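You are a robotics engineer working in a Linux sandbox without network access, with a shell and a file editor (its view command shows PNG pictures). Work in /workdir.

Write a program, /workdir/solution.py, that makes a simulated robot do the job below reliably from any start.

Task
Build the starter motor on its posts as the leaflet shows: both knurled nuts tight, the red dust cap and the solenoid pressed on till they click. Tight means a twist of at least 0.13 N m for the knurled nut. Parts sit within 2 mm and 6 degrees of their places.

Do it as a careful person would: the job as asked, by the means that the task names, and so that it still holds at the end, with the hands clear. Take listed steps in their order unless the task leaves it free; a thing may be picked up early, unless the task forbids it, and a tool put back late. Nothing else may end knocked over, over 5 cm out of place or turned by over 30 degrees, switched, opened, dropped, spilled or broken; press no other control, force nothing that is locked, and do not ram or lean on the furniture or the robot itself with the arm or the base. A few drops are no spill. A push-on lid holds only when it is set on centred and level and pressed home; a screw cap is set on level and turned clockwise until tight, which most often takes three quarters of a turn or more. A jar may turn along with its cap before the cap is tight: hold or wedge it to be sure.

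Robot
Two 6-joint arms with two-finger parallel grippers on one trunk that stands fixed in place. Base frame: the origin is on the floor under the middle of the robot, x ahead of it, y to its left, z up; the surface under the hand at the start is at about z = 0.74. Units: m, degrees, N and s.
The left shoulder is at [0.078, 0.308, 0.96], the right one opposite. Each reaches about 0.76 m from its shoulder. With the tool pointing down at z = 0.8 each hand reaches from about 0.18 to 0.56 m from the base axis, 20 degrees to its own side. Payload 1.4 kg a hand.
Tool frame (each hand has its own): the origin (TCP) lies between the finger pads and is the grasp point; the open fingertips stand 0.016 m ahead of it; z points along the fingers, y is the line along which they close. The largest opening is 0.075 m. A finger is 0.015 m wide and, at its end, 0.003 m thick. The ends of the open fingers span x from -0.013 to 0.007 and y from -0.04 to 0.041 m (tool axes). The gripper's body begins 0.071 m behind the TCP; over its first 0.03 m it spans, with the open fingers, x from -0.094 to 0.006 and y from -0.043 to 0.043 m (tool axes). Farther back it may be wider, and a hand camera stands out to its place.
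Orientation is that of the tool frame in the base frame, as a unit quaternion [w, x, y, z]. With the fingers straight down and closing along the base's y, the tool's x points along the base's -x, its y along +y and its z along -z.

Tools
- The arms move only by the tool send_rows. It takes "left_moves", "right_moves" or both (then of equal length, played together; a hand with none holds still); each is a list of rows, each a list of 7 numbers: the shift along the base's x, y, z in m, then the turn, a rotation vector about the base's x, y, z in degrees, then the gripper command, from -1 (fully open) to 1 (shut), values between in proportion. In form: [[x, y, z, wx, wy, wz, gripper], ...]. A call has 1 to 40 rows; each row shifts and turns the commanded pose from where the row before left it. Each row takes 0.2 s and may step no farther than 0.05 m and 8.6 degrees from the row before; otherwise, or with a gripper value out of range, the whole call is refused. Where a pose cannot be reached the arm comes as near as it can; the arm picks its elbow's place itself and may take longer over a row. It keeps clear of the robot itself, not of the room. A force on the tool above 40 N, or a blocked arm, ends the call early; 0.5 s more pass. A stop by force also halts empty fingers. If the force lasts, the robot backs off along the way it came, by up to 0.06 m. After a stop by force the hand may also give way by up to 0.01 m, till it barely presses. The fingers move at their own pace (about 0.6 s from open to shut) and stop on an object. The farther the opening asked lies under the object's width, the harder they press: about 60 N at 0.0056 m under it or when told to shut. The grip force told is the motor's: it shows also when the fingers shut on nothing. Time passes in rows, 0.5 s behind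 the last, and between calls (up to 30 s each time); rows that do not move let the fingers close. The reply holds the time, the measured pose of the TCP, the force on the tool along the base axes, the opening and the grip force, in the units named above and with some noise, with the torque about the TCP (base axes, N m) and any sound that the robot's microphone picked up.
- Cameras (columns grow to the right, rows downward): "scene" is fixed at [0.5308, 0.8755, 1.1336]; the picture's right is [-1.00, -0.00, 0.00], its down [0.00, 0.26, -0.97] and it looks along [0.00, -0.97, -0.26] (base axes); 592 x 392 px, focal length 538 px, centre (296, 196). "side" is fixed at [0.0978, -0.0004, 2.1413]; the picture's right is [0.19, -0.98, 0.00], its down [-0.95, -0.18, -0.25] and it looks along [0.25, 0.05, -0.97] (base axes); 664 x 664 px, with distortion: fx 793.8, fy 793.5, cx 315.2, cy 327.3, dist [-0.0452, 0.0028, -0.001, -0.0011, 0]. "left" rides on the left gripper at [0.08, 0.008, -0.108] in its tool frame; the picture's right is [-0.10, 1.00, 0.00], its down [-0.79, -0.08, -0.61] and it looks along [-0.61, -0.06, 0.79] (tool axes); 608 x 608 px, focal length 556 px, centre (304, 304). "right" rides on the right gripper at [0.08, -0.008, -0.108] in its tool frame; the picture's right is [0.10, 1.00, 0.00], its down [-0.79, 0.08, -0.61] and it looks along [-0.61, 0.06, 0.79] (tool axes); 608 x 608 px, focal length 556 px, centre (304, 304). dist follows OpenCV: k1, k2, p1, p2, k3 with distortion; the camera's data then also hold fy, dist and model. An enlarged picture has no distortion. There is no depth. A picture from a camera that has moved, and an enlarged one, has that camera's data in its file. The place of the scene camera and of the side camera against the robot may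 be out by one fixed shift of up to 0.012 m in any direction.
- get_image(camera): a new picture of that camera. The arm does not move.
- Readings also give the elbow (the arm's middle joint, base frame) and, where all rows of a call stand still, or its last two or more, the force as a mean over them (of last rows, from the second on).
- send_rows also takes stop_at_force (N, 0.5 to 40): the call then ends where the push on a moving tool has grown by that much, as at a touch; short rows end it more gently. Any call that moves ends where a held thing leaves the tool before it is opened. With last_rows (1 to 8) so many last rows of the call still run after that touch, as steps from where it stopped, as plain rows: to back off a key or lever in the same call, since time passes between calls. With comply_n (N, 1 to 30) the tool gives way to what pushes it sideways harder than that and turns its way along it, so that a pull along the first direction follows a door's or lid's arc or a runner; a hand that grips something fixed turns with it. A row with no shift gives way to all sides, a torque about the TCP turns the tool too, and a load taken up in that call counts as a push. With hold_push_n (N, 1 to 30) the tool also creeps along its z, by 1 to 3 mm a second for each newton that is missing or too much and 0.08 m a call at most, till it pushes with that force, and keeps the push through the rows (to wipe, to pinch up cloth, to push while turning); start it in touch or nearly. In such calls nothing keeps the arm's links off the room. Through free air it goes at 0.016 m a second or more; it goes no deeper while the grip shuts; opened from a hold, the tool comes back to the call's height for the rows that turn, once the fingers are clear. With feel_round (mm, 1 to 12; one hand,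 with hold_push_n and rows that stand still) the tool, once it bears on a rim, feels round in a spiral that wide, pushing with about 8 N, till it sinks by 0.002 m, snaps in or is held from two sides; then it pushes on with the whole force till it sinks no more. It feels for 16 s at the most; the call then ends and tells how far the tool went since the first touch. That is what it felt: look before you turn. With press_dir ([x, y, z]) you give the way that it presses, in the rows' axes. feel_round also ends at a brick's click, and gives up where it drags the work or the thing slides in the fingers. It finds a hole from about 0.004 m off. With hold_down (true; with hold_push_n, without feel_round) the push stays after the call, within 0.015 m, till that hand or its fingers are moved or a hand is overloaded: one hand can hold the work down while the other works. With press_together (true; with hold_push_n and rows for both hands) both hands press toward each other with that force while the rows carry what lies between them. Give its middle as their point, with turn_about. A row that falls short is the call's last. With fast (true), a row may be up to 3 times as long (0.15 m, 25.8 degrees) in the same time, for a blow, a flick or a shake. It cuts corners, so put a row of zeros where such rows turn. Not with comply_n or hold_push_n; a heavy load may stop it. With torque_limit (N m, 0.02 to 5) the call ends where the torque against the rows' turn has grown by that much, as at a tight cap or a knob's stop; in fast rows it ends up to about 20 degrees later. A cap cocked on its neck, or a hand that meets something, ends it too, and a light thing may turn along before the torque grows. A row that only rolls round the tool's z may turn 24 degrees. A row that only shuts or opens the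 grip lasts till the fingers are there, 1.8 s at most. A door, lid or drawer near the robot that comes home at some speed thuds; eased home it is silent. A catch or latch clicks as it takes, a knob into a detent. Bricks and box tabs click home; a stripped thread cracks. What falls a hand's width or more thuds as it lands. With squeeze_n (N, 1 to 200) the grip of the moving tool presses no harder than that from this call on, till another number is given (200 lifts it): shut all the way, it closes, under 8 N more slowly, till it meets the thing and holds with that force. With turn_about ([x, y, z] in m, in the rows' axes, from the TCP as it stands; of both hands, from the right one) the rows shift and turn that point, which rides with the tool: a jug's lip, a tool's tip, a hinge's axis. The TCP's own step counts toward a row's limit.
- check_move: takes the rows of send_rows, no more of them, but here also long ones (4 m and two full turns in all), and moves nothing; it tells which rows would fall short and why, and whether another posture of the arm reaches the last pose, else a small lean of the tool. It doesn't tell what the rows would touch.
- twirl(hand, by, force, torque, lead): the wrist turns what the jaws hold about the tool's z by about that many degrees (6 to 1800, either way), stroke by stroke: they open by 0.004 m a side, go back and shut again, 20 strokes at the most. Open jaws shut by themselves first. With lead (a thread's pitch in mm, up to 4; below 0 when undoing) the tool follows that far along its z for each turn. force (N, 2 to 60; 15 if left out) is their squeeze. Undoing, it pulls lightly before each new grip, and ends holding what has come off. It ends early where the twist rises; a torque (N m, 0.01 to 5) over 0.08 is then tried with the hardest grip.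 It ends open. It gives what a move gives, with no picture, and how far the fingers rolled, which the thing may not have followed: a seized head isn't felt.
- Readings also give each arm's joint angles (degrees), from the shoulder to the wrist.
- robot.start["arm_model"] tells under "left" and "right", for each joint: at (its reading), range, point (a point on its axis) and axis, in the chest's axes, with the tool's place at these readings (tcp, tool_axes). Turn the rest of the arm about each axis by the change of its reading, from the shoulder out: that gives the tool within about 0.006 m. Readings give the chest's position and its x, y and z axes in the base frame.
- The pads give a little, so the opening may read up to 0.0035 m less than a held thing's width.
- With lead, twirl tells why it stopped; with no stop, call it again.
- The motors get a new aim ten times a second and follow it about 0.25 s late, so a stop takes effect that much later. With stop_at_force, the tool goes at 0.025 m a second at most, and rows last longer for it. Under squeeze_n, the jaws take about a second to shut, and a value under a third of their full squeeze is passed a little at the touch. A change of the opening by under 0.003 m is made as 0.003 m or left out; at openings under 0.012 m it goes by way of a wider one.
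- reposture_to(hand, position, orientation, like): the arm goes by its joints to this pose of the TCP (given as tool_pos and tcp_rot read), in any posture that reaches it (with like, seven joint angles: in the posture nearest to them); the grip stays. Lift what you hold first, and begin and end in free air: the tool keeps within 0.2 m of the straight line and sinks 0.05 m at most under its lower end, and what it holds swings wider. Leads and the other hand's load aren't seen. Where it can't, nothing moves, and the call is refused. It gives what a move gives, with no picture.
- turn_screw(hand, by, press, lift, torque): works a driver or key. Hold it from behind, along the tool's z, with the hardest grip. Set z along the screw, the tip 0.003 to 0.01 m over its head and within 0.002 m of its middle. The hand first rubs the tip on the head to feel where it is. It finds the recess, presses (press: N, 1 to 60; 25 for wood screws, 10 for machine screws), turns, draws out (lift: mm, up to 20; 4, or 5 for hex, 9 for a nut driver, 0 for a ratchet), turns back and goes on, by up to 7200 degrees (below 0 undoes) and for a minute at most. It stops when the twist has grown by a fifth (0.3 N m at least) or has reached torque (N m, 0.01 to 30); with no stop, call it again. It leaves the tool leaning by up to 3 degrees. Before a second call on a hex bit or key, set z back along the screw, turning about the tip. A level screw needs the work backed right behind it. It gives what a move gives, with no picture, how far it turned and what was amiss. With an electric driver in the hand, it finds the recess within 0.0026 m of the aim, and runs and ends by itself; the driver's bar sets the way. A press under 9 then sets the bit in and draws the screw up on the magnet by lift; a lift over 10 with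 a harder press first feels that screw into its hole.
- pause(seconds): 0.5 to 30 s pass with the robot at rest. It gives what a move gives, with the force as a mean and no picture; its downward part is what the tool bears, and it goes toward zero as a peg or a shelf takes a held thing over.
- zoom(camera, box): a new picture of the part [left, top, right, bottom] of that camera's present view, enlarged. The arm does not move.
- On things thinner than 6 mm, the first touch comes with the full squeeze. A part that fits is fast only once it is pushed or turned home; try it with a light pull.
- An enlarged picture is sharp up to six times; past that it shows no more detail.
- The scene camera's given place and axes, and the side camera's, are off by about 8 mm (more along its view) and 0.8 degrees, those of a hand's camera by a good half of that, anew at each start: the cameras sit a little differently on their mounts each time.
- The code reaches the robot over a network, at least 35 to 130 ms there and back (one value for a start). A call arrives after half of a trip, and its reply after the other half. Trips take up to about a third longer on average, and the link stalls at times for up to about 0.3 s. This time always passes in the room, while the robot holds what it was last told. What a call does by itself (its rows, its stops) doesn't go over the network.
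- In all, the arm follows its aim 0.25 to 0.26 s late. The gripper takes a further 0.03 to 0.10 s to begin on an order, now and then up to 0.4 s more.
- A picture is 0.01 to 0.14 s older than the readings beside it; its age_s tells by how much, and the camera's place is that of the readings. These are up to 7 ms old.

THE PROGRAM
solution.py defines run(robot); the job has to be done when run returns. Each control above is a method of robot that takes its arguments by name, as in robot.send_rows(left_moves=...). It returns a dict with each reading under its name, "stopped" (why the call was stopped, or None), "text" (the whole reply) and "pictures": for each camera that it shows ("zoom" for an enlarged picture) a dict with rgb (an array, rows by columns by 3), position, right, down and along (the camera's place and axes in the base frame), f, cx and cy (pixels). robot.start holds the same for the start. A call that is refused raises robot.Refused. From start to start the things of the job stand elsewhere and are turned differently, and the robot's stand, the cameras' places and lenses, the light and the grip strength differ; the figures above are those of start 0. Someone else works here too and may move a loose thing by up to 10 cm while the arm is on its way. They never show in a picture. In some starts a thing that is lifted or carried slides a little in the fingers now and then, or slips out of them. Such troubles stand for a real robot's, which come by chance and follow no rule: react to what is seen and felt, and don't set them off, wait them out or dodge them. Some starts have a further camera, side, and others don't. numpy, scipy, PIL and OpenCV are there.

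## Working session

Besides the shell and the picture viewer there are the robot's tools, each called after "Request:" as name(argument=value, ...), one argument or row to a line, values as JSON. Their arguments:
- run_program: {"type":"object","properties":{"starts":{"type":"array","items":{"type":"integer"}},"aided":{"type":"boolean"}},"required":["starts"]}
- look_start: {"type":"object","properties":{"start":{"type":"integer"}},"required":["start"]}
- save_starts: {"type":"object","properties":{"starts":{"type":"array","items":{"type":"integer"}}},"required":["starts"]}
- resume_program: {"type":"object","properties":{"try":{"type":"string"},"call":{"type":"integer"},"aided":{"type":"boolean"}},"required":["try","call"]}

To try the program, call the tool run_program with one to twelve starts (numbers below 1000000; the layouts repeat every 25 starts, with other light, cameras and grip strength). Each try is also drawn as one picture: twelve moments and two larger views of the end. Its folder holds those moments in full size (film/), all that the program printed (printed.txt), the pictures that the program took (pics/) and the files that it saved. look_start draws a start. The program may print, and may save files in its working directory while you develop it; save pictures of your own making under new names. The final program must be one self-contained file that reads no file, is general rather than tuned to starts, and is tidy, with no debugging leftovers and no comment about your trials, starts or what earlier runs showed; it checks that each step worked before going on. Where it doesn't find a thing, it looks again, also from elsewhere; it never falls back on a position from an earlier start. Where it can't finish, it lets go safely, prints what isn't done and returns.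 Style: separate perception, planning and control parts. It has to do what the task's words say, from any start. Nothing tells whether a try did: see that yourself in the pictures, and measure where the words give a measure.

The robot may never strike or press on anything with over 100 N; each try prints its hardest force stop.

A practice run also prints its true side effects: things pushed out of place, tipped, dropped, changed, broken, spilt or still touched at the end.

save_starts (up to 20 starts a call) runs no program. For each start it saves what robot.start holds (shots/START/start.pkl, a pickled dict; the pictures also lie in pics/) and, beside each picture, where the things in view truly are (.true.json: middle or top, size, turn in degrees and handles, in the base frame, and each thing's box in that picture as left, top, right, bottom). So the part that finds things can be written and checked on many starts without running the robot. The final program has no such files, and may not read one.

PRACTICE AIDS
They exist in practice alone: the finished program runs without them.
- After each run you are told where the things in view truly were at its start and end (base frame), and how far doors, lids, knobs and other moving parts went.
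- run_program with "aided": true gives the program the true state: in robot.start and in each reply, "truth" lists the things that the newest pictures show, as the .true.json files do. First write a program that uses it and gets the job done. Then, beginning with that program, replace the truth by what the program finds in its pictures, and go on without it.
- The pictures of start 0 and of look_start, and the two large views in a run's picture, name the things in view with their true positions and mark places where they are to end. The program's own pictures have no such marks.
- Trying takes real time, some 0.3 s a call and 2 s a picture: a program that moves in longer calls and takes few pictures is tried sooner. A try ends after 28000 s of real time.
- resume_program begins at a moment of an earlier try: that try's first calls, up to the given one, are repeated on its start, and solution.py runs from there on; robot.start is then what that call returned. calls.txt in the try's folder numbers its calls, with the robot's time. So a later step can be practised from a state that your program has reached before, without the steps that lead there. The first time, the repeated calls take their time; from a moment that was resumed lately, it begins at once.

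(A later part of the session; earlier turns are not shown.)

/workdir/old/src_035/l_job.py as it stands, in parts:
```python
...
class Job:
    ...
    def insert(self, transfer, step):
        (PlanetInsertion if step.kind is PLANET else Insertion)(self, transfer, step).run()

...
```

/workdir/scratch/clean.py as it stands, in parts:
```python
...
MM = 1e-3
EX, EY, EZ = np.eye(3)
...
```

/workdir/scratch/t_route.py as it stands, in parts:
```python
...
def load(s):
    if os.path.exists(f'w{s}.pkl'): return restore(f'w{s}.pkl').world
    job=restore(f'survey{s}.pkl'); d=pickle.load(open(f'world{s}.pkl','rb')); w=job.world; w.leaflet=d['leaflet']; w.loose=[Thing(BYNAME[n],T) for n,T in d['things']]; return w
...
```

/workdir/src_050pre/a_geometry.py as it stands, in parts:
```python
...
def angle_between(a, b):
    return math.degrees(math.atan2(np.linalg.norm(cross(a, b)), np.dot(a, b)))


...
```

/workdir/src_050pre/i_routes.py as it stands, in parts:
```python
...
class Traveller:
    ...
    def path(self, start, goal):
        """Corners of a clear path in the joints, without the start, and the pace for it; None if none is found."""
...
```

```bash
cd /workdir; cmp solution.py solution_046.py && echo same; cat scratch/t_route_old.py; echo ------; cat scratch/t_route.py; echo ------; cat scratch/r_new.txt | cut -c1-400
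```

```text
same
"""plans all steps on surveyed worlds: t_route.py S[:kind] ..."""
import sys; sys.path.insert(0,'/workdir/dev'); sys.path.insert(0,'/workdir/src_050pre'); import p_job; print(p_job.__file__)
import os; os.chdir('/workdir/scratch')
from devjob import *
def load(s):
    if os.path.exists(f'w{s}.pkl'): return restore(f'w{s}.pkl').world
    job=restore(f'survey{s}.pkl'); d=pickle.load(open(f'world{s}.pkl','rb')); w=job.world; w.leaflet=d['leaflet']; w.loose=[Thing(BYNAME[n],T) for n,T in d['things']]; return w
def upto(w,kind):
    for st in STEPS:
        if st.kind is kind: return st,next(t for t in w.loose if t.kind is kind)
        w.loose.remove(next(t for t in w.loose if t.kind is st.kind)); w.built.append(Thing(st.kind,seat_pose(st)))
if __name__=='__main__':
  for s in sys.argv[1:]:
    s,_,only=s.partition(':'); w=load(int(s)); out=[]; t00=time.time()
    for st in STEPS:
        th=next((t for t in w.loose if t.kind is st.kind),None); t0=time.time()
        if th is not None:
            txt=st.kind.name.split()[-1 if st.kind in(CARRIER,FRAME,BRACKET,NUT,PLUNGER,SPRING,FORK,CAP) else 0][:5]+'(%d,%d t%.0f):'%(*th.middle[:2]/MM,angle_between(th.T[:3,2],EZ)); n=0
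            while n<5 and only in st.kind.name:
                tr,cost=next_transfer(Site(Setting(w,th),th.T),st); n+=1
                if not tr:
                    tr=awkward_move(w,th,st)
                    if not tr: txt+='NONE'; break
                    r=tr.target.thing; r.T=come_to_rest(w,r.kind,tr.target.T); txt+='[%s %s%.1f to %s t%.0f]*'%(r.kind.name,tr.hand[0],tr.cost,(r.middle[:2]/MM).round(),angle_between(r.T[:3,2],EZ)); continue
                txt+='%s%.1f'%(tr.hand[0],tr.cost)+'*'*(tr.source.grips is not grips_of(st.kind))
                if tr.target.step: break
                th.T=come_to_rest(w,th.kind,tr.target.T); txt+='>'
            if n and (n>1+(st.kind is PLANET) or not tr or tr.cost>4+2*(st.kind is PLANET) or only or '*' in txt): out.append(txt+' %.0fs'%(time.time()-t0))
            w.loose.remove(th)
        w.built.append(Thing(st.kind,seat_pose(st)))
    import resource; print(resource.getrusage(0).ru_maxrss//1000,"MB",end=" "); print(s,(w.bench[:2,3]/MM).round(),'%.0fs'%(time.time()-t00),' | '.join(out),flush=True)
------
"""plans all steps on surveyed worlds: t_route.py S[:kind] ..."""
import sys; sys.path.insert(0,'/workdir/dev')
import os; os.chdir('/workdir/scratch')
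from devjob import *
def load(s):
    if os.path.exists(f'w{s}.pkl'): return restore(f'w{s}.pkl').world
    job=restore(f'survey{s}.pkl'); d=pickle.load(open(f'world{s}.pkl','rb')); w=job.world; w.leaflet=d['leaflet']; w.loose=[Thing(BYNAME[n],T) for n,T in d['things']]; return w
def upto(w,kind):
    for st in STEPS:
        if st.kind is kind: return st,next(t for t in w.loose if t.kind is kind)
        w.loose.remove(next(t for t in w.loose if t.kind is st.kind)); w.built.append(Thing(st.kind,seat_pose(st)))
if __name__=='__main__':
  for s in sys.argv[1:]:
    s,_,only=s.partition(':'); w=load(int(s)); out=[]; t00=time.time()
    for st in STEPS:
        th=next((t for t in w.loose if t.kind is st.kind),None); t0=time.time()
        if th is not None:
            txt=st.kind.name.split()[-1 if st.kind in(CARRIER,FRAME,BRACKET,NUT,PLUNGER,SPRING,FORK,CAP) else 0][:5]+'(%d,%d t%.0f):'%(*th.middle[:2]/MM,angle_between(th.T[:3,2],EZ)); n=0
            while n<5 and only in st.kind.name:
                tr,cost=next_transfer(Site(Setting(w,th),th.T),st); n+=1
                if not tr:
                    tr=awkward_move(w,th,st)
                    if not tr: txt+='NONE'; break
                    r=tr.target.thing; r.T=come_to_rest(w,r.kind,tr.target.T); txt+='[%s %s%.1f to %s t%.0f]*'%(r.kind.name,tr.hand[0],tr.cost,(r.middle[:2]/MM).round(),angle_between(r.T[:3,2],EZ)); continue
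                txt+='%s%.1f'%(tr.hand[0],tr.cost)+'*'*(tr.source.grips is not grips_of(st.kind))
                if tr.target.step: break
                th.T=come_to_rest(w,th.kind,tr.target.T); txt+='>'
            if n and (n>1+(st.kind is PLANET) or not tr or tr.cost>4+2*(st.kind is PLANET) or only or '*' in txt): out.append(txt+' %.0fs'%(time.time()-t0))
            w.loose.remove(th)
        w.built.append(Thing(st.kind,seat_pose(st)))
    import resource; print(resource.getrusage(0).ru_maxrss//1000,"MB",end=" "); print(s,(w.bench[:2,3]/MM).round(),'%.0fs'%(time.time()-t00),' | '.join(out),flush=True)
------
201 MB 0 [479.  10.] 42s pinio(492,-342 t90):r5.5 7s | fork(687,-175 t0):r1.9>r3.1 4s | ring(322,230 t0):l4.2 1s | frame(719,211 t90):l2.7>r1.6 6s | solen(583,0 t90):r2.7>r2.0 6s
226 MB 1 [419.   4.] 44s fork(550,217 t0):l1.8>l2.6 6s | plane(604,-180 t90):r4.0>l4.7>r4.4 11s
226 MB 2 [436.  51.] 37s pinio(488,-282 t90):r4.3 1s | plane(576,-95 t0):r6.2 0s | frame(634,294 t15):l1.5>l0.7 7s
227 MB 3 [432. 152.] 37s sprin(631,229 t90):l2.7* 3s
227 MB 4 [414.  55.] 70s frame(530,301 t180):l1.2>[solenoid l2.2 to [349. 205.] t90]*r1.1>r3.6>r2.1 32s | cap(423,-263 t180):r2.8>r1.8 7s | solen(349,205 t90):l3.0>r1.0 7s
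232 MB 5 [436.   2.] 67s fork(573,20 t0):r6.6* 9s | plane(571,147 t0):[field frame l1.0 to [372. 197.] t0]*l6.5 17s | sprin(622,-17 t90):[return spring r5.3 to [341. 107.] t90]*l2.3* 13s
233 MB 6 [430. 109.] 43s fork(601,145 t0):l3.3*>l2.5 11s | carri(474,-213 t76):r4.3 2s | solen(583,-224 t90):r1.8>r1.4 6s
233 MB 7 [383.   6.] 40s solen(585,-207 t85):r5.5* 5s
233 MB 8 [428.  52.] 39s fork(579,59 t0):l3.4>l2.5 4s | frame(493,342 t13):l1.5>l0.7 11s
233 MB 9 [423.  52.] 47s plane(582,-12 t0):[field frame l1.0 to [ 461. -114.] t0]*l8.8*>l4.2 19s | plung(264,-200 t90):r2.8>r1.7 2s
233 MB 10 [466.  53.] 35s frame(696,122 t90):l2.4>r3.1 5s
233 MB 11 [430. -45.] 36s frame(623,198 t15):l1.6>r0.8 11s
233 MB 12 [427.  56.] 45s fork(599,102 t0):l2.1>l2.6 4s | cap(284,37 t0):r2.5>l1.7 7s | solen(631,-191 t90):r1.8>r1.0 5s
233 MB 14 [430. 104.] 62s fork(540,77 t0):l2.9>l2.5 7s | ring(635,273 t0):l2.0>l2.5 3s | frame(597,193 t180):[brush plate l2.0 to [425. 314.] t0]*l1.2>l3.8>r1.8 27s | nut(277,-84 t180):r4.1>r2.3 4s
233 MB 15 [480. 108.] 37s fork(689,324 t0):l1.9>l2.7 4s | plane(349,-211 t0):l7.3 1s | frame(709,132 t90):l3.7>r2.3>l1.0 8s | solen(639,-60 t90):r1.8>r2.0 4s
233 MB 16 [379. 107.] 62s fork(569,152 t15):l2.0>l2.6 7s | frame(522,331 t0):l1.2>l0.6 31s
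233 MB 17 [376. 104.] 36s nut(223,205 t180):r3.7>l3.2>r1.9 9s
233 MB 18 [379.  11.] 33s fork(581,-8 t23):r2.7>l2.6 4s | plane(463,-178 t0):r6.1 1s
233 MB 19 [417.  56.] 41s fork(558,36 t0):r2.7>r3.1 5s | frame(559,114 t0):l1.1>l0.8 11s | solen(566,-277 t90):r4.2 1s
233 MB 20 [365.  50.] 36s fork(558,-38 t27):l4.1*>l2.4 8s | plane(317,-298 t0):r6.1 1s
233 MB 21 [368. -44.] 34s fork(568,77 t25):l2.6>l2.6 5s | ring(252,-110 t0):l1.7>l3.2 5s
233 MB 23 [321.  58.] 87s ring(197,284 t0):l2.6* 10s | sprin(338,40 t0):NONE 55s
```

```bash
cd /workdir; diff -r src src_050pre | head -80; wc -l src/*.py
```

```text
diff -r src/d_parts.py src_050pre/d_parts.py
9c9
<                             (-36, 7.4, -51.4, 15.6), (-51.5, 7.4, -77.4, 22), (-54.5, 7.4, -95, 23), (-71, 7.4, -96, 25)])
---
>                             (-36, 7.4, -51.4, 15.6), (-51.5, 7.4, -77.4, 22), (-71, 7.4, -96, 25)])
diff -r src/g_world.py src_050pre/g_world.py
147,149c147,148
<     inner, outer = shut / MM / 2 - y, y - opened / MM / 2
<     finger = np.minimum(box_distance(np.maximum(x - front, 0.75 * (back - x)), np.maximum(inner, outer - thick), np.abs(z + 27.5) - 43.5),
<                         box_distance(np.abs(x + 80) - 15, np.maximum(inner, outer - 23), np.abs(z + 63) - 8.5))
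---
>     finger = box_distance(np.maximum(x - front, 0.75 * (back - x)),
>                           np.maximum(shut / MM / 2 - y, y - opened / MM / 2 - thick), np.abs(z + 27.5) - 43.5)
160c159
<     z = np.array([16, 13.5, 11, 8, 5.5, 1, -4, -9, -14.5, -25, -36, -54.5, -71])
---
>     z = np.array([16, 13.5, 11, 8, 5.5, 1, -4, -9, -14.5, -25, -36, -51.5, -71])
   106 src/a_geometry.py
    89 src/b_kinematics.py
   300 src/c_solids.py
   173 src/d_parts.py
     2 src/devnote.py
   274 src/e_fitting.py
   117 src/ee_colours.py
   132 src/f_calibration.py
   281 src/g_world.py
   383 src/h_grasps.py
   343 src/i_routes.py
   289 src/j_arms.py
   255 src/k_sight.py
   330 src/l_survey.py
   119 src/m_mover.py
   133 src/mm_scout.py
   194 src/n_handling.py
   435 src/o_insertion.py
   215 src/p_job.py
  4170 total
```

```bash
cd /workdir/scratch; (timeout 500 python3 t_route_old.py 23:spring > o1.txt 2>&1 &) ; timeout 500 python3 t_route.py 23:spring; sleep 20; cat o1.txt; python3 - <<'E'
import sys; sys.path.insert(0,'/workdir/scratch')
from t_route import *
w=load(23)
print(w.bench)
for t in w.loose: print(t.kind.name,(t.middle/MM).round(),round(angle_between(t.T[:3,2],EZ)))
E
ls -la w23.pkl
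```

```text
165 MB 23 [321.  58.] 54s sprin(338,40 t0):NONE 54s
/workdir/src_050pre/p_job.py
157 MB 23 [321.  58.] 52s sprin(338,40 t0):NONE 52s
[[ 1.   -0.    0.    0.32]
 [ 0.    1.    0.    0.06]
 [ 0.    0.    1.    0.76]
 [ 0.    0.    0.    1.  ]]
armature [335. 350. 793.] 0
dust cap [ 207. -276.  748.] 0
solenoid [ 335. -182.  775.] 90
brush plate [348. 178. 761.] 0
pinion drive [203. -12. 775.] 0
gear cover plate [528. 161. 749.] 0
end bracket [356. 268. 766.] 0
shift fork [465. -88. 762.] 0
solenoid plunger [215. 161. 777.] 0
planet carrier [ 508. -230.  776.] 0
knurled nut [ 269. -125.  760.] 0
planet gear [414. 159. 758.] 0
planet gear [ 272. -291.  746.] 0
planet gear [455.  23. 758.] 0
ring gear [198. 285. 764.] 0
knurled nut [ 476. -169.  760.] 0
return spring [338.  40. 765.] 0
-rw-r--r-- 1 agent agent 24497 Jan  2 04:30 w23.pkl
```

```bash
cd /workdir; cat src/g_world.py
```

```text
from b_kinematics import *
from d_parts import *

ROOMY = 14 * MM
TABLE_ENDS = -0.635, 0.65
LOOSELY_SEATED = (PINION, FORK, CARRIER, PLANET, ARMATURE, PLUNGER, SPRING)
MOUNT = Shape([box(20, 140, -420, 420, 790, 870, "black")]
              + [Tube(65, 870, 1010, "black", at=(60, k * 300)) for k in (-1, 1)])


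class Thing:
    """A part, where it was last seen."""

    def __init__(self, kind, T, score=1.0):
        self.kind, self.T, self.score = kind, T, score

    @property
    def body(self):
        return self.kind.shape, self.T

    @property
    def middle(self):
        return apply(self.T, self.kind.shape.middle)


class World:
    """What is known of the work place, in the base frame."""

    def __init__(self, bench):
        self.bench = bench
        self.loose, self.built, self.leaflet, self.unseen, self.failed_tools, self.doubted = [], [], None, [], [], []
        self._shape = [], HOUSING

    @property
    def fixtures(self):
        return [(HOLDERS, self.bench), (MOUNT, np.eye(4))] + [(LEAFLET, self.leaflet)] * (self.leaflet is not None) + self.unseen

    @property
    def board(self):
        return apply(self.bench, BOARD_MIDDLE)[:2]

    @property
    def board_top(self):
        return self.bench[2, 3] + BOARD_MIDDLE[2]

    def on_board(self, points, beyond=0.0):
        return (np.abs((points[..., :2] - self.board) @ self.bench[:2, :2]) < BOARD_HALF + beyond).all(-1)

    def ground(self, points, beyond=0.0):
        return self.board_top - BOARD_THICKNESS * ~self.on_board(points, beyond)

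    def on_motor(self, point):
        x, y, z = apply(inv(self.bench), point) / MM
        return abs(x) < 65 and -85 < y < 35 and z > 25

    def doubt(self, thing):
        """Forgets a loose part. It takes a clear sight to find it in the same place again."""
        self.loose.remove(thing)
        self.doubted.append(thing)

    def is_doubted(self, thing):
        return any(some.kind is thing.kind and np.linalg.norm(some.middle - thing.middle) < 20 * MM for some in self.doubted)

    def failures_near(self, hand, tools):
        """How often a hand has failed at a pose much like each of some poses."""
        count = np.zeros(len(tools))
        for failed in (tool for side, tool in self.failed_tools if side == hand):
            alike = np.einsum("nij,ij->n", tools[:, :3, :3], failed[:3, :3]) > 2.8
            count += alike & (np.linalg.norm(tools[:, :3, 3] - failed[:3, 3], axis=1) < 0.025)
        return count

    def slide_board(self, bench):
        """Moves the board, with all that stands on it, so that the bench comes to a new pose."""
        change = bench @ inv(self.bench)
        for thing in self.loose:
            if self.on_board(thing.middle):
                thing.T = change @ thing.T
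        self.bench = bench

    def motor(self, without=None):
        return [(HOUSING, self.bench)] + [(thing.kind.shape, self.bench @ thing.T) for thing in self.built if thing is not without]

    def built_part(self, kind):
        return next(thing for thing in self.built if thing.kind is kind)

    def count_built(self, kind):
        return sum(thing.kind is kind for thing in self.built)

    def move_built(self, thing, T):
        """Gives a part of the motor a new pose in the bench frame. The carrier takes its planets along."""
        for rider in self.built:
            if thing.kind is CARRIER and rider.kind is PLANET:
                rider.T = T @ inv(thing.T) @ rider.T
        thing.T = T

    @property
    def carrier_turn(self):
        return yaw_of(self.built_part(CARRIER).T[:3, 0])

    def turn_carrier(self, to):
        """Books the carrier and its planets as turned by an angle from their places."""
        for thing, step in zip(self.built, STEPS):
            if step.kind in (CARRIER, PLANET):
                thing.T = pose(turn(EZ, to)) @ seat_pose(step)

    def drift(self, step, height):
        """How far the base of a step has taken the step's axis sideways, at a height (mm)."""
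        if step.base is None:
            return np.zeros(3)
        ideal = seat_pose(*steps_of(step.base))
        point = np.r_[step.seat[:2], height] * MM
        return self.bench[:3, :3] @ (apply(self.built_part(step.base).T @ inv(ideal), point) - point) * [1, 1, 0]

    def seat(self, step):
        return shifted(self.bench @ seat_pose(step), self.drift(step, step.seat[2]) * step.gates[-1].on_base)

    def leaning(self, step, seat):
        """A seat's pose, tipped as its step's part is when the hand brings it."""
        axis = cross(seat[:3, 3] - self.bench[:3, 3], EZ)
        return turned_about(seat, turn(axis, step.lean), seat[:3, 3]) if step.lean else seat

    def motor_shape(self, without=None):
        """The housing and what is built on it, less the parts that sit loosely, as one shape in the bench frame."""
        firm = [thing for thing in self.built if thing.kind not in LOOSELY_SEATED and thing is not without]
        key = [thing.T.tobytes() for thing in firm]
        if self._shape[0] != key:
            solids = [solid.placed(upright(thing.T, thing.kind.shape.middle)) for thing in firm for solid in thing.kind.shape.solids]
            self._shape = key, Shape(HOUSING.solids + solids, slot=SLOT)
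        return self._shape[1]

    def bodies(self, without=None):
        return self.motor(without) + [thing.body for thing in self.loose if thing is not without] + self.fixtures

    def obstacles(self, without=None):
        return Obstacles(self.bodies(without), self.board_top)


def box_distance(*sides):
    outside = np.sqrt(sum(np.maximum(side, 0) ** 2 for side in sides))
    return outside + np.minimum(functools.reduce(np.maximum, sides), 0)


def gripper_distance(points, shut, opened):
    """Distance of points (tool frame) from the gripper, with all that its fingers sweep between two openings."""
    x, y, z = points[..., 0] / MM, np.abs(points[..., 1]) / MM, points[..., 2] / MM
    front, back, thick = (np.interp(z, FINGER_SECTIONS[::-1, 0], FINGER_SECTIONS[::-1, k]) for k in (1, 2, 3))
    inner, outer = shut / MM / 2 - y, y - opened / MM / 2
    finger = np.minimum(box_distance(np.maximum(x - front, 0.75 * (back - x)), np.maximum(inner, outer - thick), np.abs(z + 27.5) - 43.5),
                        box_distance(np.abs(x + 80) - 15, np.maximum(inner, outer - 23), np.abs(z + 63) - 8.5))
    body = box_distance(np.abs(x + 44) - 51, y - 46, np.abs(z + 82.5) - 17.5)
    motor = box_distance(np.hypot(x + 44, y) - 31, np.abs(z + 150) - 55)
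    camera = np.minimum(box_distance(np.hypot(x - 87, z + 122) - 17, y - 22),
                        box_distance(np.abs(x - 30) - 50, y - 12, np.abs(z + 125) - 7))
    sway = 0.028 * np.clip(5 - z, 0, 150)
    return (np.minimum(np.minimum(finger, body), np.minimum(motor, camera)) - sway) * MM


def finger_rims():
    """Points along the edges of the end of a finger, its pad at y = 0."""
    z = np.array([16, 13.5, 11, 8, 5.5, 1, -4, -9, -14.5, -25, -36, -54.5, -71])
    front, back, thick = (np.interp(z, FINGER_SECTIONS[::-1, 0], FINGER_SECTIONS[::-1, k]) for k in (1, 2, 3))
    return np.vstack([np.c_[x, y, z] for x in (front, back) for y in (0 * z, thick)] + [[0, 0, 16], [0, 2.7, 16]]) * MM


FINGER_RIMS = finger_rims()
BODY_CORNERS = np.array([(x, k * y, z) for k in (-1, 0, 1) for x, y, z in (
    (7, 46, -65), (-95, 46, -65), (-95, 46, -100), (89, 22, -105), (104, 22, -120), (85, 22, -139), (-44, 31, -200),
    (-75, 0, -200), (-13, 0, -200))]) * MM


def gripper_points(widths):
    """Corners and edges of the gripper at several openings, (n, m, 3)."""
    finger = FINGER_RIMS + np.multiply.outer(widths / 2, EY)[:, None]
    return np.concatenate([finger, finger * [1, -1, 1], np.broadcast_to(BODY_CORNERS, (len(widths), *BODY_CORNERS.shape))], 1)


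def transformed(poses, points):
    return points @ poses[:, :3, :3].transpose(0, 2, 1) + poses[:, None, :3, 3]


def localized(poses, points):
    return (points - poses[:, None, :3, 3]) @ poses[:, :3, :3]


# The robot keeps these balls (x, y, z, radius in the tool frame) away from its trunk and its other arm.
HAND_BALLS = np.array([(x, k * y, z, r) for k in (-1, 1) for x, y, z, r in (
    (-62, 43, -73, 55), (-7, 37, -62, 51), (3, 27, 16, 36), (95, 10, -130, 27), (-45, 0, -150, 48))]) * MM
WRIST_REACH = 0.118
# These cover the wrist's motors, in the frame of the link that the hand hinges on, and the end of the forearm.
WRIST_BALLS = np.array([(-52, 0, 0, 34), (-69, 0, 0, 37), (-66, 0, -26, 38), (0, -12, -74, 42), (0, 12, -74, 42)]) * MM
FOREARM_BALLS = np.array([(0, 0, -55, 42), (0, 0, -110, 42)]) * MM


def wrist_balls(hand, tools):
    """Centres (n, m, 3) and radii of balls that cover an arm's wrist when its hand is at some poses."""
    q, hinges = solve_joints(hand, tools)[0], transformed(tools, WRIST_IN_TOOL[None])
    link, forearm = (ARM_STANDS[hand][:3, :3] @ Rotation.from_euler("ZY", np.c_[-SIDE[hand] * q[:, 0], pitch], degrees=True).as_matrix()
                     for pitch in (q[:, 1:4].sum(1), q[:, 1:3].sum(1) - FOREARM_BEND))
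    offsets = [WRIST_BALLS[:, :3] @ link.transpose(0, 2, 1),
               FOREARM_BALLS[:, :3] @ forearm.transpose(0, 2, 1) - WRIST_LINK * link[:, None, :, 2]]
    return hinges + np.concatenate(offsets, 1), np.r_[WRIST_BALLS[:, 3], FOREARM_BALLS[:, 3]]


def wall_gap(world, tools):
    """How far a hand and its wrist stay within the ends of the table, where a wall or shelves may stand."""
    balls = np.vstack([HAND_BALLS, [*WRIST_IN_TOOL, WRIST_REACH]])
    along = transformed(inv(world.bench) @ tools, balls[:, :3])[..., 1]
    return (np.minimum(along - TABLE_ENDS[0], TABLE_ENDS[1] - along) - balls[:, 3]).min(1)


def ground_clearance(world, tools, opened):
    """How far a hand stays from the table, the board and the walls."""
    opened, room = np.broadcast_to(opened, len(tools)), np.zeros(len(tools))
    for rows in np.array_split(np.arange(len(tools)), len(tools) // 500 + 1):
        points = transformed(tools[rows], gripper_points(opened[rows]))
        room[rows] = np.minimum((points[..., 2] - world.ground(points, 4 * MM)).min(1), wall_gap(world, tools[rows]))
    return room


class Obstacles:
    """Bodies, each a (shape, pose), that a hand has to keep clear of, and the height of the floor under them."""

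    def __init__(self, bodies, floor=0.0):
        self.bodies, self.floor = bodies, floor
        self.middles = np.array([apply(T, shape.middle) for shape, T in bodies])
        self.sizes = np.array([shape.radius for shape, _ in bodies])
        self.points = np.vstack([apply(T, shape.patches()[0]) for shape, T in bodies])
        self.radii = np.concatenate([shape.patches()[1] for shape, _ in bodies])
        self.owners = np.repeat(np.arange(len(bodies)), [len(shape.patches()[1]) for shape, _ in bodies])

    def clearance(self, tools, shut, opened, load=None, enough=ROOMY):
        """For each tool pose the least distance from the bodies, up to enough. load: shape and pose of what is held."""
        shut, opened = (np.broadcast_to(w, len(tools)) for w in (shut, opened))
        if len(tools) > 150:
            return np.concatenate([self.clearance(tools[k:k + 150], shut[k:k + 150], opened[k:k + 150], load, enough)
                                   for k in range(0, len(tools), 150)])

        def distance(points, rows=slice(None)):
            local = localized(tools[rows], points)
            d = gripper_distance(local, shut[rows, None], opened[rows, None])
            return d if load is None else np.minimum(d, load[0].hull_distance(apply(inv(load[1]), local)))

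        near = np.flatnonzero((distance(self.middles) < self.sizes + enough).any(0)[self.owners])
        rough = distance(self.points[near, 0])
        least = rough.min(1, initial=enough)
        rows, columns = np.nonzero((rough - self.radii[near] < least[:, None]) & (least[:, None] > -MM))
        fine = distance(self.points[near[columns]], rows).min(1)
        np.minimum.at(least, rows, fine)
        close = (fine < 4 * MM) & (least[rows] > -MM)
        rows, owners = rows[close], self.owners[near[columns[close]]]
        for owner in set(owners.tolist()):
            (shape, T), some = self.bodies[owner], np.unique(rows[owners == owner])
            rims = transformed(inv(T) @ tools[some], gripper_points(opened[some]))
            least[some] = np.minimum(least[some], shape.distance(rims.reshape(-1, 3)).reshape(len(some), -1).min(1))
        return least

    def tree(self):
        return KDTree(self.points.reshape(-1, 3), balanced_tree=False)

    def wrist_clearance(self, hand, tools):
        centres, radii = wrist_balls(hand, tools)
        distances = self.tree.query(centres, distance_upper_bound=0.08)[0]
        return (np.minimum(distances, centres[..., 2] - self.floor) - radii).min(1)


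def trunk_gap(hand, tools):
    x, y, z = transformed(inv(ARM_STANDS[hand]) @ tools, HAND_BALLS[:, :3]).T
    return (box_distance(x - 0.139, np.abs(y) - 0.42, z - 0.87).T - HAND_BALLS[:, 3]).min(1)


def arm_balls(hand, q):
    """Centres and radii of balls that cover an arm."""
    tool, joints, axes = arm_chain(hand, q)
    links = np.vstack([np.linspace(joints[1], joints[2], 4), np.linspace(joints[2], joints[3], 5)[1:], joints[4]])
    links = np.vstack([links, joints[4] + SIDE[hand] * axes[4] * 0.045])
    return np.vstack([links, apply(tool, HAND_BALLS[:, :3])]), np.r_[np.full(len(links), 0.062), HAND_BALLS[:, 3]]


def ball_gap(a, b):
    return (np.linalg.norm(a[0][:, None] - b[0], axis=2) - a[1][:, None] - b[1]).min()
```

```bash
cd /workdir; rm -rf src_050; cp -r src src_050; python3 tools/build.py solution_050.py; python3 tools/lint.py solution_050.py; wc solution_050.py; grep -n "note(\|pickle\|open(" solution_050.py | head; cp solution_050.py solution.py; python3 -c "import solution; print('ok')"
```

```text
4157 lines; longest 156
unused local __init__ layer 1803
unused local check group 2428
unused local check hand 2428
unused local goes_in depth 3783
  4157  26522 215830 solution_050.py
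ok
```

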